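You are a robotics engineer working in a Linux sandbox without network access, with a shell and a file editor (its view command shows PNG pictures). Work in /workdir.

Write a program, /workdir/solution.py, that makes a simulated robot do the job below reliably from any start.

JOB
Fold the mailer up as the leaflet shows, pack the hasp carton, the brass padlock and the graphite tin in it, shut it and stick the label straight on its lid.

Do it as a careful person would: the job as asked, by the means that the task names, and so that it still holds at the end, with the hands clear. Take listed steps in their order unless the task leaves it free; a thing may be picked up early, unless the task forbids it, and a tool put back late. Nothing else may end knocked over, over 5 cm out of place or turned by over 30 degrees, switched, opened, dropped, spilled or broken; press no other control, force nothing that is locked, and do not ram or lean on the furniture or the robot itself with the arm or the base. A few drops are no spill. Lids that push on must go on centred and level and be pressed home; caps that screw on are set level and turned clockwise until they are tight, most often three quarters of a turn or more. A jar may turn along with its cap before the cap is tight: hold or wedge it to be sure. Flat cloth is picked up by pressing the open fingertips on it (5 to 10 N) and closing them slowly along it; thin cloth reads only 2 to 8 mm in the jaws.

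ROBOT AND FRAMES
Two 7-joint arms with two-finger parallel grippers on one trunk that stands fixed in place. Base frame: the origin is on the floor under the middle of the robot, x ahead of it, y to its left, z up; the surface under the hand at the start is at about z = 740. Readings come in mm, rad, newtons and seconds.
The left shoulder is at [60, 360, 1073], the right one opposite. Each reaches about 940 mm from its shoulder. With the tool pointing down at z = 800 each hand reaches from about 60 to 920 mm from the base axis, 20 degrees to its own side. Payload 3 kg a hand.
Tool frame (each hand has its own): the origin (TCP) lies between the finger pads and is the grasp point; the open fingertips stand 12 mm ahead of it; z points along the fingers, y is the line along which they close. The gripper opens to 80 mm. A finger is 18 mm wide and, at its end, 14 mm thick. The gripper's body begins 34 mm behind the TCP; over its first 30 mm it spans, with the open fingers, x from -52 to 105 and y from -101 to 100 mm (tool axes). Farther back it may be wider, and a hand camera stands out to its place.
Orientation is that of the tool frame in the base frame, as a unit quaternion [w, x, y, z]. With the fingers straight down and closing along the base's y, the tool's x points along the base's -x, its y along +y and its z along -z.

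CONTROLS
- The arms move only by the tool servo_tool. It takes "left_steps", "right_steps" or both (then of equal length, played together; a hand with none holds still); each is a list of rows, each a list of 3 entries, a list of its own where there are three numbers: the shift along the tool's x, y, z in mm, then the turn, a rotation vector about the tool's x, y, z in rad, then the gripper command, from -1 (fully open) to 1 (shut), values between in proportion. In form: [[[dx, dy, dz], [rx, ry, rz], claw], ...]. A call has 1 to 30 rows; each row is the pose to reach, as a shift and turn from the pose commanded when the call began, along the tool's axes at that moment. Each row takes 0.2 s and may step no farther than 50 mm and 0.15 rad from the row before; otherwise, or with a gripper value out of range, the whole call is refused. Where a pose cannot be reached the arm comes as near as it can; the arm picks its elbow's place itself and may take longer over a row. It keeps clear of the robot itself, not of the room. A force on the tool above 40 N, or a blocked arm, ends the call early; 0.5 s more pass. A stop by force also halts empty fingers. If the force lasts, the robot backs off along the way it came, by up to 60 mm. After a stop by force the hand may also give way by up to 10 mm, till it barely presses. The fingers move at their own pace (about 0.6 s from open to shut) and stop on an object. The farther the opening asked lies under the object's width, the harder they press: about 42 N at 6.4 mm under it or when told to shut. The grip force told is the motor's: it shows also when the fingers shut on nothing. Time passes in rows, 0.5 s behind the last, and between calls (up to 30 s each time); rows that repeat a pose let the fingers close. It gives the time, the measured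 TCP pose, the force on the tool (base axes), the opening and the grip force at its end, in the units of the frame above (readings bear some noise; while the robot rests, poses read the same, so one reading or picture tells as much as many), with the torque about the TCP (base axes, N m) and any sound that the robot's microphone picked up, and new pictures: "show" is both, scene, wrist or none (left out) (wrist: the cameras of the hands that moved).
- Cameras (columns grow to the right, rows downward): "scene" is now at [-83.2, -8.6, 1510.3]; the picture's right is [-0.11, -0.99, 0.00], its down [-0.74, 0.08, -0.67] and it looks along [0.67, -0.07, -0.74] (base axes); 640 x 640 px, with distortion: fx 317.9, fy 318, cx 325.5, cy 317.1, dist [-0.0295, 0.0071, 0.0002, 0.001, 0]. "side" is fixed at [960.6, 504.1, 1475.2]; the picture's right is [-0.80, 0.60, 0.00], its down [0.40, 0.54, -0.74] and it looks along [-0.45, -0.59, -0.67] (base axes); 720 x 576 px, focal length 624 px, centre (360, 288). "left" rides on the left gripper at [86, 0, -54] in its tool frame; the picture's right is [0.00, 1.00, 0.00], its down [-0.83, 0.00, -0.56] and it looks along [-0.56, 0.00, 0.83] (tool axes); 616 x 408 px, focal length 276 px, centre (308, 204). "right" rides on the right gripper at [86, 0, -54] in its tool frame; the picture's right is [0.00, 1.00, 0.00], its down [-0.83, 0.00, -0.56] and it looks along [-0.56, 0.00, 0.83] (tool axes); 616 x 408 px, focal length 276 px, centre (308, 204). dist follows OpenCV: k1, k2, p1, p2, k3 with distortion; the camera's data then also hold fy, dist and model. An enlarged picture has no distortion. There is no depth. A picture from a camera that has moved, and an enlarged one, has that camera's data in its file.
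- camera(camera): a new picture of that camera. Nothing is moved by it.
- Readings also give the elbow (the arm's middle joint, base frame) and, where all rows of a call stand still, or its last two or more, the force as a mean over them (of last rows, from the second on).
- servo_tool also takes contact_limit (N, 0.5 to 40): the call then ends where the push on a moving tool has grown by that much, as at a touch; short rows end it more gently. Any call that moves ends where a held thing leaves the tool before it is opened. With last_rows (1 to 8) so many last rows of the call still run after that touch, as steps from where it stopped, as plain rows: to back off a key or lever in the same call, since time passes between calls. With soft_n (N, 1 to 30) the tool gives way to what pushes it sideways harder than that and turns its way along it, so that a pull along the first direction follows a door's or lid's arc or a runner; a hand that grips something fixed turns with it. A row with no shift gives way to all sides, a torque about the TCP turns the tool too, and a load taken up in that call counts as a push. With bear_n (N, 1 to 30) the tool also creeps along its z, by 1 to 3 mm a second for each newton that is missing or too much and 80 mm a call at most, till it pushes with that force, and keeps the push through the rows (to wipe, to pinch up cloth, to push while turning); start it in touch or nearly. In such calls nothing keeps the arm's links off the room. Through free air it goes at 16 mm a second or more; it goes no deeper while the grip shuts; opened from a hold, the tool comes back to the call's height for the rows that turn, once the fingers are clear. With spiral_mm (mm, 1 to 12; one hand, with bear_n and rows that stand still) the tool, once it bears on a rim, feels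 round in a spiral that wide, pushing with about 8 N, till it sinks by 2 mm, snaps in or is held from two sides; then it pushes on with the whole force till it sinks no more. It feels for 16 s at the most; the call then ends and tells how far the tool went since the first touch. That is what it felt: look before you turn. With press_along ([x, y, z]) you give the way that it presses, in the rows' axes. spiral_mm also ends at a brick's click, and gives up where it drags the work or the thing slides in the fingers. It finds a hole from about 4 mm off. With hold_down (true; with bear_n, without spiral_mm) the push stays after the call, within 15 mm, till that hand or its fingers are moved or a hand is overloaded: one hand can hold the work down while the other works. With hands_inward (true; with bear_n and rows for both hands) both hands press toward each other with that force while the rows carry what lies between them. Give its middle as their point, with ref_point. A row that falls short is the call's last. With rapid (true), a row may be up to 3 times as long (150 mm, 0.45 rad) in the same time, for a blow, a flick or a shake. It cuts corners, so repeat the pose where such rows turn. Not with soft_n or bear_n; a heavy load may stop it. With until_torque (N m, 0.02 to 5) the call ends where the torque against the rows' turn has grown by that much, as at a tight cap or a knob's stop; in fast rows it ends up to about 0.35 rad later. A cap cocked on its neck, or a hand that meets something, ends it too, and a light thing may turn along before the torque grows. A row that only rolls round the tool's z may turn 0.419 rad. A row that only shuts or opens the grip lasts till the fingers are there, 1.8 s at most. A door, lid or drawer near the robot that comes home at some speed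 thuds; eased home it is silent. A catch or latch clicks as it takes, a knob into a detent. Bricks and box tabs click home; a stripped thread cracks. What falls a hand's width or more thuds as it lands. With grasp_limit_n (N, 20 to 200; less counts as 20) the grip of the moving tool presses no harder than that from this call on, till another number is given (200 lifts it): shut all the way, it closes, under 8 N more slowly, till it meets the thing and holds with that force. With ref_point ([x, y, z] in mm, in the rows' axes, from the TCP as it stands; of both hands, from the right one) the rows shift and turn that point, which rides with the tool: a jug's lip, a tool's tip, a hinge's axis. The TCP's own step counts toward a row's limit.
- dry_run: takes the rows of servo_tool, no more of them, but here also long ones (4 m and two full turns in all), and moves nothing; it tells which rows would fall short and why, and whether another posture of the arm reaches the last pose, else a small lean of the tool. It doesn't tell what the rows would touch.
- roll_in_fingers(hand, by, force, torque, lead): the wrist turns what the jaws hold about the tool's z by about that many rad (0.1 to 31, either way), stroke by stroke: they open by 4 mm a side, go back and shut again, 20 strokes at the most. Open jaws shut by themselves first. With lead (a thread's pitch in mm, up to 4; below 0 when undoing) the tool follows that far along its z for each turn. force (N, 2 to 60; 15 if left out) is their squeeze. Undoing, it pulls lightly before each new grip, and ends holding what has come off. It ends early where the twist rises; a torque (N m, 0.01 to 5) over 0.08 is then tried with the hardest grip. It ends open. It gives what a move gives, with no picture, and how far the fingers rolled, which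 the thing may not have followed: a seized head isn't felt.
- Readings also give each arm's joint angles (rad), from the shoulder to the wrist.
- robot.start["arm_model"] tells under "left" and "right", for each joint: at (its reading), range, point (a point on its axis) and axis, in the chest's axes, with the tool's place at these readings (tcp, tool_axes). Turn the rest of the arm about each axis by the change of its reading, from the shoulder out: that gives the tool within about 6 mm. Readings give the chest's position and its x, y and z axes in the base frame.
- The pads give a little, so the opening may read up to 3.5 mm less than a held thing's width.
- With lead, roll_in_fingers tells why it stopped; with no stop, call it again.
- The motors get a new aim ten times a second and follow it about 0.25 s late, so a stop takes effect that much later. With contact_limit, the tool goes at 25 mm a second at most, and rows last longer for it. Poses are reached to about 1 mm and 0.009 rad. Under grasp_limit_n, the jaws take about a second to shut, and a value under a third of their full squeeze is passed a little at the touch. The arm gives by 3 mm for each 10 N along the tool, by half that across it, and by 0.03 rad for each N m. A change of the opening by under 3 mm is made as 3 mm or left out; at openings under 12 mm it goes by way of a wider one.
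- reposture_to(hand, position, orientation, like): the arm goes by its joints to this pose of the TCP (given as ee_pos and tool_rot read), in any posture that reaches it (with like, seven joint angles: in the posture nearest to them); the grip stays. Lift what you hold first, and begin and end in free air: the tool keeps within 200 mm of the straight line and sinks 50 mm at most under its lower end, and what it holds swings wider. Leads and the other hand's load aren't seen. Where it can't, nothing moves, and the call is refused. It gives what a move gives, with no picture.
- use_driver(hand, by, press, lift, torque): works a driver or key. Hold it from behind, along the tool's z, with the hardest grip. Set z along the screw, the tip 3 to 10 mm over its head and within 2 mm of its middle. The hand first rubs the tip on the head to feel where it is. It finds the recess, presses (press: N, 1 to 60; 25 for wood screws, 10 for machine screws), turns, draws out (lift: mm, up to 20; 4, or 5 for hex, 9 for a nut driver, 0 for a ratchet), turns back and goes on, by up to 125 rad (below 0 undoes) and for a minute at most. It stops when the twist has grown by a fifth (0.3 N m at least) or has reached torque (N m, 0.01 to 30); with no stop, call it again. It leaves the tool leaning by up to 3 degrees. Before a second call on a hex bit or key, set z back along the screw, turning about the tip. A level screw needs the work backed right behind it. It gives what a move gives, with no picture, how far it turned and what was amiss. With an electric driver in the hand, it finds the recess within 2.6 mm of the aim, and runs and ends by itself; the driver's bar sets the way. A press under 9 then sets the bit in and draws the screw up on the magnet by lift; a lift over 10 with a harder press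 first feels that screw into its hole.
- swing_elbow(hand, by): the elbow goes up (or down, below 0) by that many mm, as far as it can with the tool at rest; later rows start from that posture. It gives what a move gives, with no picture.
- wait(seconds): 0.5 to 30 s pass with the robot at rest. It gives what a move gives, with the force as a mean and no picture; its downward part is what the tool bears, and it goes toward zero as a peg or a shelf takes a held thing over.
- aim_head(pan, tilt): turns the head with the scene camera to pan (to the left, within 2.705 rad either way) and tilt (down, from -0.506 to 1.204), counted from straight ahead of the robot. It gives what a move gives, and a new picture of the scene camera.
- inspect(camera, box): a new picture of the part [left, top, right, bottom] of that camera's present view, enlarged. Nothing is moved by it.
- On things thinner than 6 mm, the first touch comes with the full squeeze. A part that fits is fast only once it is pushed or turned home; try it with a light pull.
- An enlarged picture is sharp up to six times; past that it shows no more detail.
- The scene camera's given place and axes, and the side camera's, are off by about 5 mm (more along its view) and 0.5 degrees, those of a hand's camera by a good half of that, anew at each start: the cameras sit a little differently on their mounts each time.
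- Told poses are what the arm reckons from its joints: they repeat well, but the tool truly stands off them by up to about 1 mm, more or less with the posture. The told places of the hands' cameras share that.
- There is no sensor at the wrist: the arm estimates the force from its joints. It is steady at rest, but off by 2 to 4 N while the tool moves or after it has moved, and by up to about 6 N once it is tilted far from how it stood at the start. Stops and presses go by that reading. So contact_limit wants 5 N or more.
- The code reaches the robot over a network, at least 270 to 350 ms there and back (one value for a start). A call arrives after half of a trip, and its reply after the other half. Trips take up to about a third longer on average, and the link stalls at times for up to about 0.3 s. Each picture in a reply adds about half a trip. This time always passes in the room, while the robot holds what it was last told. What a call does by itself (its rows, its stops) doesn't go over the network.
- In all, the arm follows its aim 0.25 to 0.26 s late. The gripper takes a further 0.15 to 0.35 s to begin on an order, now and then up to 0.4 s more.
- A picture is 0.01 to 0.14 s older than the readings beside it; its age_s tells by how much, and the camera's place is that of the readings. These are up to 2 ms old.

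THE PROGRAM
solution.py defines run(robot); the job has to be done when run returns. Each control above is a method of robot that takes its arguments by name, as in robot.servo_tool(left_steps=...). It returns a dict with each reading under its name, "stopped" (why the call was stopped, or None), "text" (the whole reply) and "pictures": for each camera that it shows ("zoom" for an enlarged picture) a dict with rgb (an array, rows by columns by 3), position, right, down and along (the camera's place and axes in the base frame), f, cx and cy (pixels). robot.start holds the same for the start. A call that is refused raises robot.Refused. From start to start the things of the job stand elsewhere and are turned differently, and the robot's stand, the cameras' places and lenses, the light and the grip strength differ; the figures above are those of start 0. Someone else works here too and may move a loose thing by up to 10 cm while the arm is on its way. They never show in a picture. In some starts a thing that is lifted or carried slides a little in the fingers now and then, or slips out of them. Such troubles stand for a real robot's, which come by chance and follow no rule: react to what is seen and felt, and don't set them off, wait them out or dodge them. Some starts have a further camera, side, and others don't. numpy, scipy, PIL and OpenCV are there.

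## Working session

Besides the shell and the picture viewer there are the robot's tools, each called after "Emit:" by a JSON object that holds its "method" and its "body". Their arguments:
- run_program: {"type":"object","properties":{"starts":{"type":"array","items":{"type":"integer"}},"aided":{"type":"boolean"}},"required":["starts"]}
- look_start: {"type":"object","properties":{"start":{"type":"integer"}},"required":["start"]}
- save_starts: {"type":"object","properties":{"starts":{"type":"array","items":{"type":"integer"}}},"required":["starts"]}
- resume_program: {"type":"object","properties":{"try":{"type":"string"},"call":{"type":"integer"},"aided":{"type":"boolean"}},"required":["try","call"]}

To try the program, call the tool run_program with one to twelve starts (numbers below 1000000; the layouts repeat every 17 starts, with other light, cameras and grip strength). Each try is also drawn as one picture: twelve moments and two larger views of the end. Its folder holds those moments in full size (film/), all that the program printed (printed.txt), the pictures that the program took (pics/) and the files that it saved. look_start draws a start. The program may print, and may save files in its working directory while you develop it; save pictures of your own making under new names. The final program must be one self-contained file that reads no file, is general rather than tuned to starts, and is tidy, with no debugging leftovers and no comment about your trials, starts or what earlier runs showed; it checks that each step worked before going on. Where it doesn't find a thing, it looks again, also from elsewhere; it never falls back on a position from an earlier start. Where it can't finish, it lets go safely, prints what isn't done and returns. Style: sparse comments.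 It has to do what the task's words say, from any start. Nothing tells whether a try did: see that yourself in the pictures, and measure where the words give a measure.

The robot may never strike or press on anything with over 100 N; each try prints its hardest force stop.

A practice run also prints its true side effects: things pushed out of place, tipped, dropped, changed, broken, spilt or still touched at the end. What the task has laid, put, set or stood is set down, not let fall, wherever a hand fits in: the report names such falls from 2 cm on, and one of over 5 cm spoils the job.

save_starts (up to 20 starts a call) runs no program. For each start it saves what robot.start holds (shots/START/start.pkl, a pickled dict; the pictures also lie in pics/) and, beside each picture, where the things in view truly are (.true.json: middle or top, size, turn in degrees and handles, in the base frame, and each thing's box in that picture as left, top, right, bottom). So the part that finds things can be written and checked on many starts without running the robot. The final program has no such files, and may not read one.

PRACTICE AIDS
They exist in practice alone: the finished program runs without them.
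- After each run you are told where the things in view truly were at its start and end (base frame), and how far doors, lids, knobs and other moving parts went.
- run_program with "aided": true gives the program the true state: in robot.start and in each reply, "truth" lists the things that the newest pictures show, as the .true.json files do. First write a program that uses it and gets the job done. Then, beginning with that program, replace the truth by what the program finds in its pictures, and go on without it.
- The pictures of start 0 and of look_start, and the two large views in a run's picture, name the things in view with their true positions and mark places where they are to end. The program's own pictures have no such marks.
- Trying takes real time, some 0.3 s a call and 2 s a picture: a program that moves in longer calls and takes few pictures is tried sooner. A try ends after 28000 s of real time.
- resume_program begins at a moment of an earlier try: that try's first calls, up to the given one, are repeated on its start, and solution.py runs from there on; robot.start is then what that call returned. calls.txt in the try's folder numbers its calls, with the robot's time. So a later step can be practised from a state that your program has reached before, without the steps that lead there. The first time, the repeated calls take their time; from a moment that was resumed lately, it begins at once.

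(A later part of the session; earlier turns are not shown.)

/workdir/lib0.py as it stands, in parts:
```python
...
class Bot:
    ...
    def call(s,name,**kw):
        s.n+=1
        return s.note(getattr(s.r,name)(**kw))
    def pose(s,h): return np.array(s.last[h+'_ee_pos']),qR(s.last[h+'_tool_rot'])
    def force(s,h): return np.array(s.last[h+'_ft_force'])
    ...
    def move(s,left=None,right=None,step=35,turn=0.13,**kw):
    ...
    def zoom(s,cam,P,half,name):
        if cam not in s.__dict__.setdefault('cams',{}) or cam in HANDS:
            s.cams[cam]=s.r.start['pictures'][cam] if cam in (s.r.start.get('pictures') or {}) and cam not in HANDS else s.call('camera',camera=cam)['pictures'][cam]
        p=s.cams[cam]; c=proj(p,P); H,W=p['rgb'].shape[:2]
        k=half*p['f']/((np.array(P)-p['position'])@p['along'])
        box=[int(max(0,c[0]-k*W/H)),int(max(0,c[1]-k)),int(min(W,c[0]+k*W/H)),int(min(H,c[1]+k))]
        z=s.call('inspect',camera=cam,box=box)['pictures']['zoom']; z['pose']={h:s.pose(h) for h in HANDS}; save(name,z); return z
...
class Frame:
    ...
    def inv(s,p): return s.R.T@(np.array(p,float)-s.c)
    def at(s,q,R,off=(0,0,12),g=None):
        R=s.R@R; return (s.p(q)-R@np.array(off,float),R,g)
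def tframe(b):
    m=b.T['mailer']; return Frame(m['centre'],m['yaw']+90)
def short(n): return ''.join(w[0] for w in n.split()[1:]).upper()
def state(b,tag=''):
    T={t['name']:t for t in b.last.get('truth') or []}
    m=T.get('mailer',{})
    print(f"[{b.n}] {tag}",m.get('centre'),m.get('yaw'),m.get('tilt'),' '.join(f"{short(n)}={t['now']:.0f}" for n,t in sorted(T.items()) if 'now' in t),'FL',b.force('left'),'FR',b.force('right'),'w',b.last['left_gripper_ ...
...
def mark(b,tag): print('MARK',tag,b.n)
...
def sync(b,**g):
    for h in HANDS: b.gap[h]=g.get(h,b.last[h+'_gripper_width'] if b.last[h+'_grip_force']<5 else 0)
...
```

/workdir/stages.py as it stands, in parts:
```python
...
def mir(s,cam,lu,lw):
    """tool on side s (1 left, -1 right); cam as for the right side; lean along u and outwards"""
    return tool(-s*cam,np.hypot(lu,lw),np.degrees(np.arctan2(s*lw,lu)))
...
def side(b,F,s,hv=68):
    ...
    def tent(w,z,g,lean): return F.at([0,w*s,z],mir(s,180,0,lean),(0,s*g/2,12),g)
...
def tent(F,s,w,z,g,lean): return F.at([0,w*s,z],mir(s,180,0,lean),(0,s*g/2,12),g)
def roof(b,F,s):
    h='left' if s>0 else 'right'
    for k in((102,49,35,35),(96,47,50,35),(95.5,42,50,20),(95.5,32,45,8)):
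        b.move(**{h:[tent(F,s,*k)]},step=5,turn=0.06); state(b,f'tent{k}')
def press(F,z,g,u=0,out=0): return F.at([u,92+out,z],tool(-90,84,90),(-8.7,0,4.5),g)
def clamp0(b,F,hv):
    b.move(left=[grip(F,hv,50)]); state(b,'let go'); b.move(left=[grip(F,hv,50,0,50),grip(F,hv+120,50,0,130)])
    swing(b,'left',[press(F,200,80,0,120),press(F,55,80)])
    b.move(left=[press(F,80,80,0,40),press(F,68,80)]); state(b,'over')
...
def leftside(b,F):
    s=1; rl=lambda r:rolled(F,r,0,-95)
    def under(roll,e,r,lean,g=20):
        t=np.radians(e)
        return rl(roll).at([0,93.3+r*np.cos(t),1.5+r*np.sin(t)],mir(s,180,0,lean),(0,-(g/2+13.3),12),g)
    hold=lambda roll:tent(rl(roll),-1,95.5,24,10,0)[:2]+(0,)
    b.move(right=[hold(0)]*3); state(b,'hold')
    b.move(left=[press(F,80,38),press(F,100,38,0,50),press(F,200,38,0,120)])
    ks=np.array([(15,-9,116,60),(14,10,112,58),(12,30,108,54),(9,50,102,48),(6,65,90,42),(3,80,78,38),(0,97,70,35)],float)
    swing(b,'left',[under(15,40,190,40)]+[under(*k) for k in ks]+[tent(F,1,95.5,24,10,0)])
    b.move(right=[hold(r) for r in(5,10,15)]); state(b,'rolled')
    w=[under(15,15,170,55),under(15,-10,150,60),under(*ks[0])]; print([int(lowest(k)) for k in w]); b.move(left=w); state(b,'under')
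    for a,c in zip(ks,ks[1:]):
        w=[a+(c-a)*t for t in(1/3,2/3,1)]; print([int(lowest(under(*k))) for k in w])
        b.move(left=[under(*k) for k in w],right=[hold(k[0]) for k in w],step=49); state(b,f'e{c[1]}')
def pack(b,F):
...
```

```bash
cd /workdir; python - <<'E'
import cv2,numpy as np
ims=[cv2.resize(cv2.imread(f'runs/040_start{s}/t{i}.png'),(600,600)) for s in (16,33) for i in (0,1)]
cv2.imwrite('tmp/a.png',np.vstack([np.hstack(ims[:2]),np.hstack(ims[2:])]))
E
./lg 040_start33 | tail -22; cat model.py
```

```text
[83] over [503, -83, 741] -90 0 FW=81 LBE=81 LFE=85 LOW=1 LWT=1 RBE=89 RFE=89 RIW=77 ROW=87 RWT=52 FL [ 0.7 -0.6 3. ] FR [-1.2 -0.3 -1. ] w 80 45.2 t204 
MARK over 83
[84] z58 g80 [503, -83, 741] -90 0 FW=81 LBE=82 LFE=85 LWT=1 RBE=89 RFE=89 RIW=76 ROW=87 RWT=52 FL [-0.1 0.2 7.9] FR [-0.8 -0.6 -1. ] w 80 45.2 t206 
[85] z58 g64 [503, -83, 741] -90 0 FW=83 LBE=82 LFE=85 LWT=1 RBE=89 RFE=89 RIW=76 ROW=86 RWT=53 FL [ 1.3 -0.3 6.1] FR [-1. -0.9 -1.1] w 64 45.2 t207 
[86] z55 g64 [503, -83, 741] -90 0 FW=83 LBE=82 LFE=85 LWT=1 RBE=88 RFE=89 RIW=76 ROW=86 RWT=53 FL [ 1.9 0.2 12.2] FR [-0.9 -0.6 -1.1] w 63.6 45.2 t208 
[87] z55 g50 [503, -83, 741] -90 0 LBE=82 LFE=84 LWT=1 RBE=89 RFE=89 RIW=76 ROW=85 RWT=53 FL [1.9 0.4 8. ] FR [-1.2 -0.8 -1.2] w 50.3 45.2 t209 
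[88] z53.5 g50 [503, -83, 741] -90 0 LBE=82 LFE=84 LWT=1 RBE=89 RFE=89 RIW=76 ROW=85 RWT=53 FL [-0.1 0.9 13.1] FR [-0.9 -0.8 -1. ] w 49.9 45.2 t210 
[89] z53.5 g38 [504, -84, 741] -90 0 LBE=82 LFE=84 LWT=1 RBE=89 RFE=89 RIW=76 ROW=85 RWT=53 FL [ 0.8 -1.3 8.3] FR [-1. -0.7 -1.1] w 38.6 45.2 t212 
MARK clamp 89
[91] tent(95.5, 24, 30, 0) [504, -83, 741] -90 0 LBE=82 LFE=83 LWT=1 RBE=89 RFE=89 RIW=98 ROW=88 RWT=59 FL [ 0.2 -1.5 7.3] FR [-1.5 0.9 -1. ] w 38.2 28.9 t214 
28.9 0.3
[92] tent(95.5, 24, 20, 0) [504, -84, 742] -89 0 LBE=82 LFE=83 LWT=1 RBE=90 RFE=90 RIW=110 ROW=89 RWT=58 FL [ 0.5 -1. 6.9] FR [-1. 1.6 -2.2] w 38.2 20.3 t216 
20.3 0.9
[93] tent(95.5, 24, 10, 0) [504, -87, 743] -89 1 LBE=78 LFE=78 LOW=1 LWT=1 RBE=90 RFE=90 RIW=119 ROW=90 RWT=59 FL [-0.4 -0.9 7. ] FR [-1.1 1.2 -2.1] w 38.2 10.5 t217 
10.5 1.7
[94] shut [504, -88, 742] -89 0 LBE=76 LFE=76 LOW=1 LWT=1 RBE=90 RFE=90 RIW=120 ROW=90 RWT=60 FL [ 0. -1.4 6.8] FR [ 1.2 0.6 -1.3] w 38.2 9 t219 
9
[96] palm [504, -88, 741] -89 0 LBE=74 LFE=74 LOW=1 LWT=1 RBE=90 RFE=90 RIW=107 ROW=90 RWT=68 FL [ 0.7 -1.7 6.1] FR [-5.1 -0.2 12.6] w 38.2 14 t223 
[ -0.7 -89.9 29.1]
[97] open [505, -89, 743] -89 1 LBE=72 LFE=72 LOW=1 LWT=1 RBE=90 RFE=90 RIW=108 ROW=89 RWT=55 FL [ 1.2 -1.3 6. ] FR [-0.6 1. -1.8] w 38.2 30.4 t224 
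MARK lock 97
total calls: 98 224.8 s inspect
import numpy as np, cv2, pickle
from lib0 import *
def sym(p): return np.array(list(p)+[(a,-b) for a,b in p[::-1]],float)
EAR=np.array([(0,3.3),(48,3.8),(52,8),(52,41.3),(27.5,55),(0,56.3)])
WING=np.array([(0,2.3),(7.5,3.6),(16,7.2),(24.5,14),(32.7,24),(41,35),(49,48),(49,85),(0,101.5)])
TUCK=sym([(0,77.5),(32,77.5),(42,73.5),(49,64.5),(51,54)])
FLAT=dict(FW=0,BW=0,L=0,TF=0,**{s+n:0 for s in 'LR' for n in('FE','BE','OW','WT','IW','LW')})
def panels(A):
    """name -> origin, axes (out, along, inner normal as columns), outline"""
    A={**FLAT,**A}; P={}; X,Y,Z=np.eye(3)
    def add(n,o,out,al,nr,poly):
        t=np.radians(A[n]); a=out*np.cos(t)+nr*np.sin(t); c=nr*np.cos(t)-out*np.sin(t)
        P[n]=(o,np.c_[a,al,c],np.array(poly,float)); return o,a,al,c
    O=np.array([0,0,1.5]); P['B']=(O,np.eye(3),sym([(-56.5,93.3),(56.5,93.3)]))
    f=add('FW',O-56.5*X,-X,Y,Z,sym([(0,90),(58.3,90),(58.3,11),(52,9),(47.5,2)]))
    k=add('BW',O+56.5*X,X,Y,Z,sym([(0,90),(57.9,90)]))
    l=add('L',k[0]+57.9*k[1],k[1],Y,k[3],sym([(0,82),(109.4,82)]))
    add('TF',l[0]+109.4*l[1],l[1],Y,l[3],TUCK)
    for S,s in(('L',1),('R',-1)):
        add(S+'FE',f[0]+90*s*Y,s*Y,f[1],f[3],EAR); add(S+'BE',k[0]+90*s*Y,s*Y,k[1],k[3],EAR)
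        add(S+'LW',l[0]+82*s*Y,s*Y,l[1],l[3],WING)
        w=add(S+'OW',O+93.3*s*Y,s*Y,X,Z,sym([(0,56.8),(7,58.2),(57.9,58.2)]))
        w=add(S+'WT',w[0]+57.9*w[1],w[1],X,w[3],sym([(0,54),(7,54)]))
        add(S+'IW',w[0]+7*w[1],w[1],X,w[3],sym([(0,54),(56.6,51)]))
    return P
_c={}
def pts(poly):
    k=poly.tobytes()
    if k not in _c:
        o=[a+(b-a)*t for a,b in zip(poly,np.roll(poly,-1,0)) for t in np.arange(0,1,2/max(2,np.linalg.norm(b-a)))]
        lo,hi=poly.min(0),poly.max(0); c=poly.astype(np.float32)
        o+=[(x,y) for x in np.arange(lo[0],hi[0],3) for y in np.arange(lo[1],hi[1],3) if cv2.pointPolygonTest(c,(float(x),float(y)),False)>0]
        _c[k]=np.array(o)
    return _c[k]
def hand(g):
    h=g/2; B={}
    for n,s in(('+',1),('-',-1)):
        y=lambda a,b:sorted((s*(h+a),s*(h+b)))
        B['tip'+n]=[(-8.7,8.7),y(0,13.3),(-5.5,12)]
        B['strut'+n]=[(-9,9),y(4,19),(-14,-5.5)]; B['strut2'+n]=[(-10.5,10.5),y(6,25),(-34,-14)]
    B['body']=[(-21,21),(-101,101),(-70,-34)]; B['body2']=[(-31,31),(-98,98),(-100,-70)]
    B['dark']=[(-52,-20),(-22,22),(-81,-44)]; B['cam']=[(77,111),(-13,13),(-80,-49)]; B['stalk']=[(30,80),(-6,6),(-105,-62)]
    B['link7']=[(-44,44),(-44,44),(-190,-107)]
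    return {n:np.array(v,float) for n,v in B.items()}
def sdf(box,q):
    d=np.abs(q-box.mean(1))-(box[:,1]-box[:,0])/2
    return np.linalg.norm(np.maximum(d,0),axis=-1)+np.minimum(d.max(-1),0)
def boxpts(b):
    g=np.stack(np.meshgrid(*[np.linspace(a,c,int((c-a)/6)+2) for a,c in b]),-1).reshape(-1,3); return g[sdf(b,g)>-1e-6]
def check(A,hands,lim=6,edge=-1e9):
    """hands: list of (p,R,gap) in the mailer frame; returns pairs nearer than lim"""
    out=[]; P=panels(A); W={n:o+pts(poly)@M[:,:2].T for n,(o,M,poly) in P.items()}
    for i,(p,R,g) in enumerate(hands):
        H=hand(g)
        for n,w in W.items():
            q=(w-p)@R
            for m,b in H.items():
                d=sdf(b,q).min()-1.5
                if d<lim: out.append((d,f'h{i}.{m}-{n}'))
        for m,b in H.items():
            w=boxpts(b)@R.T+p; k=w[:,0]>edge-3
            if k.any() and w[k,2].min()<lim: out.append((w[k,2].min(),f'h{i}.{m}-table'))
    if len(hands)==2:
        (p,R,g),(p2,R2,g2)=hands
        out.append(min((sdf(b2,(boxpts(b)@R.T+p-p2)@R2).min(),f'HH {m}-{m2}') for m,b in hand(g).items() for m2,b2 in hand(g2).items()))
    return ' '.join(f'{n}:{d:.0f}' for d,n in sorted(out))
def draw(A,hands,views=((180,5),(90,5),(215,35),(180,89)),S=420,sc=0.85):
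    faces=[]
    for n,(o,M,poly) in panels(A).items(): faces.append((o+poly@M[:,:2].T,(110,160,205)))
    for i,(p,R,g) in enumerate(hands):
        for m,b in hand(g).items():
            for ax in range(3):
                for e in(0,1):
                    q=np.zeros((4,3)); q[:,ax]=b[ax,e]; q[:,(ax+1)%3]=b[(ax+1)%3,[0,1,1,0]]; q[:,(ax+2)%3]=b[(ax+2)%3,[0,0,1,1]]
                    faces.append((q@R.T+p,((220,170,150),(150,210,160))[i]))
    ims=[]
    for az,el in views:
        a,e=np.radians([az,el]); d=np.array([np.cos(a)*np.cos(e),np.sin(a)*np.cos(e),np.sin(e)]); r=np.array([-np.sin(a),np.cos(a),0]); u=np.cross(d,r)
        im=np.full((S,S,3),255,np.uint8)
        for q,c in sorted(faces,key=lambda f:(f[0]@d).mean()):
            w=q-[0,0,70]; px=np.int32(np.c_[S/2+sc*w@r,S/2-sc*w@u]); ov=im.copy(); cv2.fillPoly(ov,[px],c); im=cv2.addWeighted(ov,.6,im,.4,0); cv2.polylines(im,[px],True,(40,40,40),1,cv2.LINE_AA)
        ims.append(im)
    return np.hstack(ims)
def at(q,R,off=(0,0,12),g=0): return (np.array(q,float)-R@np.array(off,float),R,g)
ST=pickle.load(open('/workdir/shots/0/start.pkl','rb')); AM=ST['arm_model']; CH=np.array(ST['chest position'])
def fk(h,q):
    m=AM[h]; R=np.eye(3); t=np.zeros(3); J=[]
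    for p,a,d in zip(np.array(m['point']),np.array(m['axis']),np.array(q)-m['at']):
        J.append((R@p+t+CH,R@a)); Q=rv(a/np.linalg.norm(a)*d); t=t+R@(p-Q@p); R=R@Q
    return R@m['tcp']+t+CH,R@np.array(m['tool_axes']).T,J
def ik(h,p,R,q=None,n=150):
    m=AM[h]; lo,hi=np.array(m['range']).T; q=np.array(m['at'] if q is None else q,float)
    for i in range(n):
        P,Q,J=fk(h,q); e=np.r_[(p-P)/300,Rot.from_matrix(R@Q.T).as_rotvec()]
        if np.linalg.norm(e)<1e-3 and i>15: break
        Jm=np.array([np.r_[np.cross(a,P-o)/300,a] for o,a in J]).T; Ji=Jm.T@np.linalg.inv(Jm@Jm.T+2e-3*np.eye(6))
        x=(q-(lo+hi)/2)/((hi-lo)/2); d=Ji@e+(np.eye(7)-Ji@Jm)@(-0.3*x**5)*(i<n-30)
        q=np.clip(q+d*min(1,0.25/np.abs(d).max()),lo,hi)
    return q,np.linalg.norm(e)*300,np.minimum(q-lo,hi-q)
```

View /workdir/tmp/a.png

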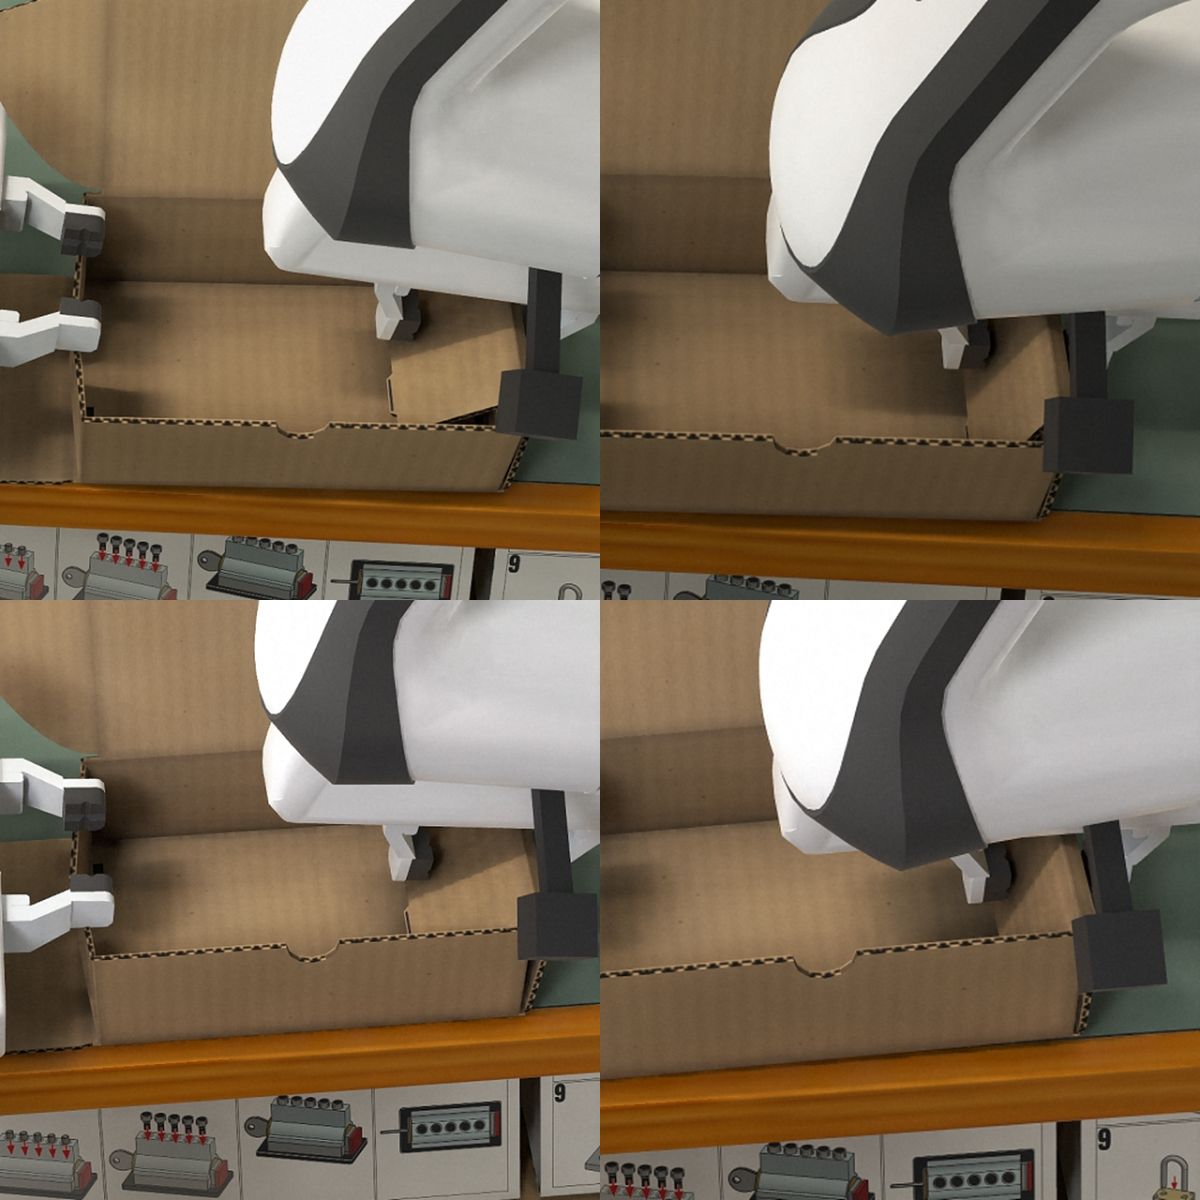

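```bash
cd /workdir; cat >> lib0.py <<'E'
def look(b,tag='',cams=('scene','side'),only=None):
    T={t['name']:t for t in b.last.get('truth') or []}
    for c in cams:
        try: T.update({t['name']:t for t in b.call('camera',camera=c).get('truth') or []})
        except b.r.Refused: pass
    m=T.get('mailer',{})
    print(f"[{b.n}] {tag}",m.get('centre'),m.get('yaw'),m.get('tilt'),' '.join(f"{short(n)}={t['now']:.0f}" for n,t in sorted(T.items()) if 'now' in t and (only is None or short(n) in only)),'FL',b.force('left'),'FR',b.force('right'),'w',b.last['left_gripper_width'],b.last['right_gripper_width'])
def heard(r): return [l[:100] for l in r['text'].split('\n') if any(k in l for k in('sound','heard','click','thud','microphone'))] or ''
E
cat > solution.py <<'E'
import sys; sys.path.insert(0,'/workdir')
from stages import *
@dev
def run(b):
    sync(b,right=45); F=tframe(b); K='BW FW ROW RWT RIW RBE RFE'.split()
    def lk(t,r): print(heard(r),F.inv(b.pose('right')[0])); look(b,t,('side',),K)
    for k in((95.5,24,30,0),(95.5,24,20,0),(95,24,10.5,0)): r=b.move(right=[tent(F,-1,*k)]*2,step=5,turn=0.06)
    lk('g10',r)
    r=b.move(right=[tent(F,-1,95,19,10.5,0)]); p,R=b.cmd['right']
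    r=b.move(right=[(p,R)]*8,bear_n=20); lk('bear20',r)
    for amp in(1.5,3,3):
        p,R=b.cmd['right']; r=b.move(right=[(p+F.R@[0,amp*a,0],R) for a in(1,1,-1,-1)*5+(0,0)],bear_n=25); lk(f'wiggle{amp}',r)
    p,R=b.cmd['right']; r=b.move(right=[(p+F.R@[3*a,0,0],R) for a in(1,1,-1,-1)*5+(0,0)],bear_n=25); lk('wiggle u',r)
    p,R=b.cmd['right']; r=b.move(right=[(p,R,g) for g in(18,18,18,18,8,8,8,8)*3+(10.5,)*4],bear_n=25); lk('gap',r)
    p,R=b.cmd['right']; r=b.move(right=[(p,R,30)]*3); r=b.move(right=[(p+[0,0,10],R,30)]*2); lk('open',r)
E
```

```text
(no output)
```

Emit:
{"method": "resume_program", "body": {"try": "040_start16", "call": 79, "aided": true}}

```text
start 16: the program ran to its end; ended at 207 s after 8 calls; force stops 1, the hardest at 40 N; side effects: lo box front is still touched; lo box right side is still touched; lo box right inner is still touched; picture: runs/041_start16/film.png
truly, at the start (base frame, mm): mailer middle [541.0, -78.0, 741.0], turned -81.0 degrees; hasp carton middle [680.0, 253.0, 757.0], turned -69.0 degrees; mailer inside top [545.0, -78.0, 743.0], turned -81.0 degrees; brass padlock middle [613.0, 232.0, 757.0], turned 12.0 degrees; graphite tin middle [749.0, 275.0, 757.0], turned -72.0 degrees; label middle [675.0, -374.0, 816.0], turned -122.0 degrees; mailer right back ear middle [641.0, -179.0, 741.0], turned to 0.0 degrees (shut 90.0, open 0.0); mailer right lid wing middle [725.0, -155.0, 741.0], turned to 0.0 degrees (shut 90.0, open 0.0); mailer right wall top middle [564.0, -231.0, 741.0], turned to 0.0 degrees (shut 90.0, open 0.0); mailer right outer wall middle [559.0, -199.0, 741.0], turned to -0.0 degrees (shut 90.0, open 0.0); mailer right inner wall middle [569.0, -263.0, 741.0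], turned to 0.0 degrees (shut 90.0, open 0.0); mailer back wall middle [625.0, -65.0, 741.0], turned to -0.0 degrees (shut 90.0, open 0.0); label feeder middle [725.0, -405.0, 777.0], turned -122.0 degrees; order board middle [680.0, 253.0, 744.0], turned -72.0 degrees; mailer lid middle [708.0, -53.0, 741.0], turned to -0.0 degrees (shut 90.0, open 0.0); mailer right front ear middle [475.0, -204.0, 741.0], turned to -0.0 degrees (shut 90.0, open 0.0)
truly, at the end (base frame, mm): mailer middle [502.0, -84.0, 742.0], turned -90.0 degrees; hasp carton middle [680.0, 253.0, 757.0], turned -69.0 degrees; brass padlock middle [613.0, 232.0, 757.0], turned 12.0 degrees; graphite tin middle [749.0, 275.0, 757.0], turned -72.0 degrees; label middle [675.0, -374.0, 816.0], turned -122.0 degrees; mailer right outer wall middle [503.0, -177.0, 771.0], turned to 90.4 degrees (shut 90.0, open 0.0); mailer right inner wall middle [503.0, -170.0, 775.0], turned to 122.7 degrees (shut 90.0, open 0.0); mailer right wall top middle [503.0, -174.0, 802.0], turned to 52.6 degrees (shut 90.0, open 0.0); mailer right front ear middle [471.0, -174.0, 770.0], turned to 90.0 degrees (shut 90.0, open 0.0); mailer front wall middle [445.0, -84.0, 770.0], turned to 89.2 degrees (shut 90.0, open 0.0); mailer left outer wall middle [502.0, 38.0, 742.0], turned to 0.7 degrees (shut 90.0, open 0.0); mailer left back ear middle [539.0, 8.0, 773.0], turned to 84.3 degrees (shut 90.0, open 0.0); mailer back wall middle [564.0, -84.0, 770.0], turned to 80.1 degrees (shut 90.0, open 0.0); mailer left wall top middle [502.0, 71.0, 742.0], turned to 1.2 degrees (shut 90.0, open 0.0); mailer right lid wing middle [596.0, -187.0, 848.0], turned to 0.3 degrees (shut 90.0, open 0.0); mailer left inner wall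 middle [502.0, 102.0, 744.0], turned to 1.3 degrees (shut 90.0, open 0.0)
truly, parts that move: mailer right back ear turns from 90 (shut) to 0 (open) degrees: 0 at the start, -1.1 to 141 on the way, 90 at the end; mailer right lid wing turns from 90 (shut) to 0 (open) degrees: 0 at the start, 0 to 0.3 on the way, 0.3 at the end; mailer right wall top turns from 90 (shut) to 0 (open) degrees: 0 at the start, 0 to 60.3 on the way, 52.6 at the end; mailer right outer wall turns from 90 (shut) to 0 (open) degrees: -0 at the start, -0.2 to 90.9 on the way, 90.4 at the end; mailer right inner wall turns from 90 (shut) to 0 (open) degrees: 0 at the start, 0 to 122.7 on the way, 122.7 at the end; mailer back wall turns from 90 (shut) to 0 (open) degrees: -0 at the start, -0.3 to 139.1 on the way, 80.1 at the end; mailer lid turns from 90 (shut) to 0 (open) degrees: -0 at the start, -38.4 to -0 on the way, -18.8 at the end; mailer right front ear turns from 90 (shut) to 0 (open) degrees: -0 at the start, -3.6 to 147.4 on the way, 90 at the end
```

```bash
cd /workdir; ./lg
```

```text
 [ 0.7 -84.3 43.4]
[4] g10 [502, -85, 741] -90 0 BW=74 FW=89 RBE=89 RFE=90 RIW=115 ROW=90 RWT=38 FL [ 1.2 -5.1 -1. ] FR [-6.7 10.5 18.9] w 2.6 24.1
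 [ 1. -88.4 40. ]
[7] bear20 [502, -85, 741] -90 0 BW=77 FW=89 RBE=90 RFE=90 RIW=119 ROW=90 RWT=49 FL [ 0.9 -4.3 -0.7] FR [-5.2 0.4 17.3] w 2.6 15.5
 stopped: stopped in row 17 (right hand): the force on the tool passed its limit at 40 N (the readings are from after th
[8] ABORT [502, -84, 742] -90 0 BW=80 FW=89 LBE=84 LFE=85 LOW=1 RBE=90 RFE=90 RIW=123 ROW=90 RWT=53 FL [ 0.6 -0.6 1. ] FR [-2. 1.2 0.5] w 2.6 11.6 t207 
total calls: 87 206.8 s servo_tool
```

```bash
cd /workdir
cat >> stages.py <<'E'
def chain(F,s,e,r,lean,g=20):
    t=np.radians(e)
    return F.at([0,s*(93.3+r*np.cos(t)),1.5+r*np.sin(t)],mir(s,180,0,lean),(0,-s*(g/2+13.3),12),g)
RAISE=((38,135,28),(42,110,30),(54,102,32),(65,90,35),(80,78,35),(97,70,35))
def relax(b,F):
    b.call('wait',seconds=2)
    b.move(right=[chain(F,-1,*k) for k in RAISE[::-1][1:]]); look(b,'relaxed',('side',))
def clamp2(b,F):
    for z,g,u in((59,80,3),(57.5,72,2),(56,63,1),(54.5,54,0)):
        b.move(left=[press(F,z,g,u)]*2,step=4); look(b,f'z{z} g{g}',('side',),'BW FW LFE LBE'.split())
def lock2(b,F,s):
    h='left' if s>0 else 'right'; N='L' if s>0 else 'R'; K=['BW','FW']+[N+k for k in('OW','WT','IW')]
    def lk(t,r): print(heard(r),F.inv(b.pose(h)[0])); look(b,t,('side',),K)
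    for k in((95.5,24,30,0),(95.5,22,20,0),(95,20,11,0)):
        r=b.move(**{h:[tent(F,s,*k)]*2},step=5,turn=0.06); lk(f'tent{k}',r)
    r=b.move(**{h:[tent(F,s,95,8,11,0)]},step=3,contact_limit=18); lk('palm',r)
    p,R=b.pose(h); r=b.move(**{h:[(p+[0,0,5],R,11),(p+[0,0,5],R,30),(p+[0,0,5],R,30)]}); lk('open',r)
E
cat > solution.py <<'E'
import sys; sys.path.insert(0,'/workdir')
from stages import *
@dev
def run(b):
    sync(b); F=Frame([501,-84],0); hv=72; print(F.inv(b.pose('left')[0]))
    side(b,F,-1,hv); relax(b,F); F=tframe(b); clamp0(b,F,hv); F=tframe(b); clamp2(b,F); mark(b,'clamp'); F=tframe(b)
    b.move(right=[chain(F,-1,*k) for k in RAISE[:4]]); state(b,'raise'); b.move(right=[chain(F,-1,*k) for k in RAISE[4:]],step=10); state(b,'raised')
    roof(b,F,-1); lock2(b,F,-1); mark(b,'lock'); b.zoom('scene',F.p([0,-40,30]),110,'t1')
    if b.T['mailer right wall top']['now']<80: return
    F=tframe(b); leftside(b,F); mark(b,'outerL'); roof(b,F,1); lock2(b,F,1); mark(b,'lockL')
    b.move(right=[tent(F,-1,100,24,30,0)]*2); b.move(right=[tent(F,-1,100,90,30,0),tent(F,-1,200,200,30,0)],left=[tent(F,1,100,90,30,0),tent(F,1,200,200,30,0)]); state(b,'tray'); mark(b,'tray')
    b.zoom('scene',F.p([0,0,30]),130,'t2')
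    if b.T['mailer left wall top']['now']<80: return
    pack(b,tframe(b)); mark(b,'packed'); b.move(left=[tent(F,1,200,200,30,0)]); b.zoom('scene',F.p([0,0,30]),130,'t3')
E
sed -i 's/b.move(left=\[press(F,80,38),press(F,100,38,0,50),press(F,200,38,0,120)\])/b.move(left=[press(F,80,54),press(F,100,54,0,50),press(F,200,54,0,120)])/' stages.py
```

```text
(no output)
```

Emit:
{"method": "resume_program", "body": {"try": "040_start16", "call": 68, "aided": true}}

```text
start 16: the program ran to its end; ended at 254 s after 55 calls; force stops 1, the hardest at 47 N; side effects: lo box right side is still touched; lo box right inner is still touched; lo box left inner is still touched; picture: runs/042_start16/film.png
truly, at the start (base frame, mm): mailer middle [541.0, -78.0, 741.0], turned -81.0 degrees; hasp carton middle [680.0, 253.0, 757.0], turned -69.0 degrees; mailer inside top [545.0, -78.0, 743.0], turned -81.0 degrees; brass padlock middle [613.0, 232.0, 757.0], turned 12.0 degrees; graphite tin middle [749.0, 275.0, 757.0], turned -72.0 degrees; label middle [675.0, -374.0, 816.0], turned -122.0 degrees; mailer right back ear middle [641.0, -179.0, 741.0], turned to 0.0 degrees (shut 90.0, open 0.0); mailer right lid wing middle [725.0, -155.0, 741.0], turned to 0.0 degrees (shut 90.0, open 0.0); mailer right wall top middle [564.0, -231.0, 741.0], turned to 0.0 degrees (shut 90.0, open 0.0); mailer right outer wall middle [559.0, -199.0, 741.0], turned to -0.0 degrees (shut 90.0, open 0.0); mailer right inner wall middle [569.0, -263.0, 741.0], turned to 0.0 degrees (shut 90.0, open 0.0); mailer back wall middle [625.0, -65.0, 741.0], turned to -0.0 degrees (shut 90.0, open 0.0); label feeder middle [725.0, -405.0, 777.0], turned -122.0 degrees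; order board middle [680.0, 253.0, 744.0], turned -72.0 degrees; mailer lid middle [708.0, -53.0, 741.0], turned to -0.0 degrees (shut 90.0, open 0.0); mailer right front ear middle [475.0, -204.0, 741.0], turned to -0.0 degrees (shut 90.0, open 0.0)
truly, at the end (base frame, mm): mailer middle [501.0, -91.0, 742.0], turned -90.0 degrees; hasp carton middle [680.0, 253.0, 757.0], turned -69.0 degrees; mailer inside top [505.0, -91.0, 743.0], turned -90.0 degrees; brass padlock middle [613.0, 232.0, 757.0], turned 12.0 degrees; graphite tin middle [749.0, 275.0, 757.0], turned -72.0 degrees; label middle [675.0, -374.0, 816.0], turned -122.0 degrees; mailer right inner wall middle [501.0, -178.0, 772.0], turned to 98.3 degrees (shut 90.0, open 0.0); mailer right outer wall middle [501.0, -185.0, 771.0], turned to 89.6 degrees (shut 90.0, open 0.0); mailer left wall top middle [501.0, 1.0, 801.0], turned to 73.2 degrees (shut 90.0, open 0.0); mailer right wall top middle [501.0, -181.0, 800.0], turned to 82.2 degrees (shut 90.0, open 0.0); mailer left inner wall middle [501.0, -30.0, 807.0], turned to 7.4 degrees (shut 90.0, open 0.0); mailer right front ear middle [469.0, -181.0, 770.0], turned to 89.5 degrees (shut 90.0, open 0.0); mailer left outer wall middle [501.0, 3.0, 771.0], turned to 87.9 degrees (shut 90.0, open 0.0); mailer left back ear middle [533.0, -1.0, 770.0], turned to 89.3 degrees (shut 90.0, open 0.0); mailer left lid wing middle [580.0, 12.0, 851.0], turned to -0.3 degrees (shut 90.0, open 0.0); mailer front wall middle [444.0, -91.0, 770.0], turned to 89.2 degrees (shut 90.0, open 0.0)
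truly, parts that move: mailer right back ear turns from 90 (shut) to 0 (open) degrees: 0 at the start, -1.1 to 141 on the way, 89.5 at the end; mailer right lid wing turns from 90 (shut) to 0 (open) degrees: 0 at the start, 0 to 0.3 on the way, 0.3 at the end; mailer right wall top turns from 90 (shut) to 0 (open) degrees: 0 at the start, 0 to 98.6 on the way, 82.2 at the end; mailer right outer wall turns from 90 (shut) to 0 (open) degrees: -0 at the start, -0.2 to 90.5 on the way, 89.6 at the end; mailer right inner wall turns from 90 (shut) to 0 (open) degrees: 0 at the start, 0 to 98.7 on the way, 98.3 at the end; mailer back wall turns from 90 (shut) to 0 (open) degrees: -0 at the start, -0.3 to 139.1 on the way, 88.7 at the end; mailer lid turns from 90 (shut) to 0 (open) degrees: -0 at the start, -38.4 to -0 on the way, -19.1 at the end; mailer right front ear turns from 90 (shut) to 0 (open) degrees: -0 at the start, -3.6 to 147.4 on the way, 89.5 at the end
```

```bash
cd /workdir; ./lg | cut -c1-170
```

```text
[-56.2 100.7 73.1]
[1] under [502, -70, 800] -90 26 BW=73 FW=87 LBE=84 LFE=85 LIW=6 LOW=12 LWT=6 RIW=1 RWT=7 FL [ 0.7 0.3 -0.5] FR [-0.3 -0.7 1.1] w 2.6 19.5 t176 
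[113, 121, 127]
[2] e10 [502, -72, 797] -90 25 FW=88 LBE=84 LFE=85 LIW=6 LOW=11 LWT=6 RFE=86 RIW=3 ROW=6 RWT=10 FL [-0.7 0.8 0.1] FR [-0.1 -0.6 0.7] w 2.6 19.5 t178 
[132, 136, 139]
[3] e30 [502, -74, 791] -89 21 FW=89 LBE=84 LFE=85 LOW=9 LWT=6 RBE=81 RFE=86 RIW=9 ROW=19 RWT=16 FL [ 0. 1.4 -0.5] FR [-0.8 -3. -0.6] w 2.6 19.5 t179 
[142, 144, 144]
[4] e50 [502, -77, 783] -90 18 FW=88 LBE=84 LFE=85 LOW=8 LWT=5 RBE=81 RFE=86 RIW=8 ROW=42 RWT=16 FL [ 2.5 1.2 -0.7] FR [ 0.4 -2.2 1.7] w 2.6 19.5 t181 
[138, 131, 124]
[5] e65 [502, -80, 772] -90 14 FW=87 LBE=84 LFE=85 LOW=9 LWT=3 RBE=81 RFE=86 RIW=6 ROW=60 RWT=14 FL [ 0.7 2.3 -1.5] FR [ 0.4 -1.8 0.3] w 2.6 19.5 t182 
[112, 100, 88]
[6] e80 [503, -82, 757] -90 8 FW=86 LBE=84 LFE=85 LOW=8 LWT=1 RBE=85 RFE=88 RIW=4 ROW=78 RWT=12 FL [ 0. 0.8 -1.9] FR [-0.5 -0.5 0.2] w 2.6 19.5 t184 
[72, 54, 37]
[7] e97 [503, -82, 742] -89 0 FW=90 LBE=84 LFE=85 LOW=1 LWT=1 RBE=92 RFE=90 RIW=8 ROW=90 RWT=20 FL [2. 4.4 1.3] FR [-0.6 -2.6 7. ] w 2.6 19.8 t185 
MARK outer 7
[10] relaxed [502, -84, 742] -90 0 BW=72 FW=90 LBE=84 LFE=85 LIW=1 LOW=1 LWT=1 RIW=1 ROW=48 RWT=8 FL [0.9 0.4 1.4] FR [ 0.2 -0.9 0. ] w 2.6 19.5
[11] let go [499, -84, 741] -90 0 BW=72 FW=80 LBE=84 LFE=85 LIW=1 LOW=1 LWT=1 RIW=1 ROW=47 RWT=8 FL [0. 0.1 0.6] FR [ 0.2 -0.7 0. ] w 49.8 19.5 t192 
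 swing left margin 0.61 like [-0.27, 0.28, 0.36, 2.43, 1.55, 1.36, 0.46] got [-0.258, 0.272, 0.34, 2.426, 1.552, 1.365, 0.463] off [ 0.5 -0.1 0.9] 3.2s 
[14] over [499, -84, 741] -90 0 BW=72 FW=80 LBE=84 LFE=85 LIW=1 LLW=-1 LOW=1 LWT=1 RIW=1 RWT=8 FL [ 2.1 -0.5 0.5] FR [ 0.3 -0.4 0.3] w 79.9 19.5 t200 
[16] z59 g80 [499, -84, 742] -90 0 BW=72 FW=80 LBE=86 LFE=85 FL [ 1. 1.1 11.2] FR [ 0.4 -0.4 0.3] w 79.5 19.5
[18] z57.5 g72 [499, -84, 742] -90 0 BW=76 FW=81 LBE=86 LFE=84 FL [ 1.6 0.2 11.2] FR [ 0.4 -0.5 0.3] w 71.3 19.5
[20] z56 g63 [499, -84, 741] -90 0 BW=82 FW=84 LBE=86 LFE=85 FL [ 1.1 -0.7 14.1] FR [ 0.5 -0.5 0.2] w 63 19.5
[22] z54.5 g54 [499, -84, 741] -90 0 BW=87 FW=88 LBE=86 LFE=85 FL [ 1. -0.4 11.5] FR [ 0.5 -0.5 0.3] w 53.8 19.5
MARK clamp 22
[23] raise [499, -84, 741] -90 0 LBE=86 LFE=85 LLW=-1 LOW=1 LWT=1 RBE=86 RFE=86 RIW=2 ROW=63 RWT=10 FL [ 0.9 -0.3 11.9] FR [ 0.1 -0.7 0.4] w 53.8 19.5 t209 
[24] raised [499, -84, 741] -90 0 LBE=86 LFE=85 LOW=1 LWT=1 RBE=90 RFE=90 RIW=7 ROW=90 RWT=23 FL [ 1.1 -0.3 11. ] FR [-0.2 -5.9 4.5] w 53.8 19.1 t211 
[25] tent(102, 49, 35, 35) [499, -75, 741] -89 0 LBE=99 LFE=103 LLW=-1 LOW=1 RBE=90 RFE=90 RIW=9 ROW=90 RWT=45 FL [ 2.7 1.3 10.6] FR [-0.6 -5.2 1.3] w 53.8 35 t213 
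[26] tent(96, 47, 50, 35) [499, -75, 741] -89 0 LBE=100 LFE=104 LLW=-1 LOW=1 RBE=90 RFE=90 RIW=10 ROW=90 RWT=54 FL [3.1 0.7 9.3] FR [ 1. -3.3 2.3] w 53.8 49.8 t214 
[27] tent(95.5, 42, 50, 20) [499, -75, 741] -89 0 LBE=100 LFE=104 LLW=-1 LOW=1 LWT=1 RBE=90 RFE=90 RIW=10 ROW=90 RWT=84 FL [2.2 1.2 9.9] FR [-1. -1.6 2.5] w 53.8 50.2 t21
[28] tent(95.5, 32, 45, 8) [499, -75, 741] -89 0 LBE=100 LFE=104 LLW=-1 LOW=1 LWT=1 RBE=89 RFE=89 RIW=30 ROW=88 RWT=99 FL [ 2.5 -0.3 9.3] FR [-0.2 1.1 2.9] w 53.8 45.2 t2
 [ 1.2 -80.5 37.7]
[30] tent(95.5, 24, 30, 0) [499, -76, 741] -89 0 RIW=62 ROW=89 RWT=98 FL [2.6 0. 9.5] FR [-1.1 3.7 4. ] w 53.8 30.4
 [ 1.5 -83.1 37. ]
[32] tent(95.5, 22, 20, 0) [498, -82, 741] -89 0 RIW=63 ROW=89 RWT=97 FL [ 3.6 -2.4 9.1] FR [-2.4 6. 6.7] w 53.8 21.8
 [ 1.4 -86.3 37.5]
[34] tent(95, 20, 11, 0) [498, -84, 741] -89 0 RIW=82 ROW=89 RWT=84 FL [ 2. -3.3 9.3] FR [-2.6 7.6 9.3] w 53.8 18.5
 stopped: stopped in row 1 (right hand): the held thing left the tool; the commanded pose is now the measured one
['heard: click, click'] [ 0.4 -89.8 31.2]
[36] palm [498, -84, 741] -89 0 RIW=97 ROW=90 RWT=82 FL [ 2.1 -1. 4.7] FR [-0.7 0.5 -0.1] w 53.8 13.9
 [ -0.1 -89.9 36.1]
[38] open [498, -84, 741] -89 0 RIW=97 ROW=90 RWT=82 FL [ 2.3 -1.2 4.8] FR [-0.8 -0.5 0.8] w 53.8 29.7
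MARK lock 38
[41] hold [499, -84, 742] -89 0 FW=90 LBE=79 LLW=-1 LWT=1 RBE=90 RFE=90 RIW=98 ROW=90 RWT=82 FL [ 2.2 -1.1 4.6] FR [-0.5 -0.3 -0.3] w 54.1 9.2 t230 
 swing left margin 0.54 like [0.35, -0.03, 0.06, 2.5, 0.74, 0.61, -0.17] got [0.188, -0.024, 0.218, 2.494, 0.742, 0.618, -0.178] off [0.1 0.1 0.1] 2.3s 
[44] rolled [498, -88, 765] -89 15 BW=89 FW=90 LIW=1 L=-19 RBE=90 RFE=90 RIW=98 ROW=90 RWT=82 FL [ 0.7 0.1 -0.5] FR [-0.5 1.1 0.5] w 54.1 9.2 t236 
[90, 7, 6]
[45] under [498, -87, 765] -89 15 BW=89 FW=90 LIW=1 LWT=1 RBE=90 RFE=90 RIW=98 ROW=90 RWT=82 FL [ 2.8 -0.1 -0.5] FR [-1.1 -0.5 -0.5] w 20.1 9.2 t238 
[18, 29, 39]
[46] e10 [498, -88, 764] -89 14 BW=89 FW=90 LIW=4 LOW=8 LWT=4 RBE=90 RFE=90 RIW=98 ROW=90 RWT=82 FL [ 1.2 0.1 -0.3] FR [-0.9 -0.9 0. ] w 20.1 9.2 t240 
[48, 56, 63]
[47] e30 [499, -87, 762] -89 13 BW=89 FW=90 LIW=8 LOW=21 LWT=9 RBE=90 RFE=90 RIW=98 ROW=90 RWT=82 FL [ 2.8 0.8 -0.7] FR [-1. -0.7 -0.5] w 19.8 9.2 t241 
[68, 72, 75]
[48] e50 [499, -86, 756] -89 9 FW=89 LBE=83 LIW=9 LOW=43 LWT=10 RBE=90 RFE=90 RIW=98 ROW=90 RWT=82 FL [2.9 1. 0. ] FR [-2. -0.5 -0.4] w 19.8 9.2 t242 
[74, 72, 70]
[49] e65 [499, -86, 750] -89 5 LBE=86 LIW=6 LOW=62 LWT=7 RBE=90 RFE=90 RIW=98 ROW=90 RWT=82 FL [1.1 1.9 1.1] FR [-0.9 -1.4 0.4] w 19.8 9.2 t244 
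[65, 60, 55]
[50] e80 [498, -85, 745] -89 2 LBE=88 LIW=4 LOW=80 LWT=5 RBE=90 RFE=90 RIW=99 ROW=90 RWT=82 FL [0.8 0.2 1.5] FR [-0.1 -2.1 -0.5] w 20.1 9.2 t245 
[49, 43, 37]
[51] e97 [498, -86, 742] -89 0 LBE=90 LIW=9 LOW=90 LWT=20 RBE=90 RFE=90 RIW=98 ROW=90 RWT=82 FL [-0.8 2.2 8.7] FR [ 0.5 -2.1 0.6] w 20.5 9.2 t247 
MARK outerL 51
[52] tent(102, 49, 35, 35) [498, -87, 741] -89 0 LBE=90 LIW=8 LOW=90 LWT=56 RBE=90 RFE=90 RIW=99 ROW=90 RWT=82 FL [0.4 4.7 3.2] FR [-0.9 -5. 0.8] w 35.3 9.2 t248 
[53] tent(96, 47, 50, 35) [498, -85, 742] -89 0 LBE=90 LIW=10 LOW=90 LWT=60 RBE=90 RFE=90 RIW=98 ROW=90 RWT=82 FL [0.8 2.1 0.8] FR [-0.7 -2.1 -0.3] w 50.2 9.2 t250 
[54] tent(95.5, 42, 50, 20) [500, -89, 742] -90 0 LBE=89 LIW=10 LOW=87 LWT=73 RBE=90 RFE=90 RIW=98 ROW=90 RWT=82 FL [-0.9 16.5 14.5] FR [ -0.4 -13.2 0.5] w 50.2 9.2 t253 
 stopped: stopped in row 3 (left hand): the force on the tool passed its limit at 47 N (the readings are from after the 
[55] ABORT [500, -92, 742] -90 0 LBE=90 LIW=7 LOW=89 LWT=72 RBE=90 RFE=90 RIW=98 ROW=90 RWT=82 FL [1. 0.2 1.5] FR [-3. -0.2 -0.5] w 50.5 9.2 t254 
total calls: 123 254.3 s servo_tool
```

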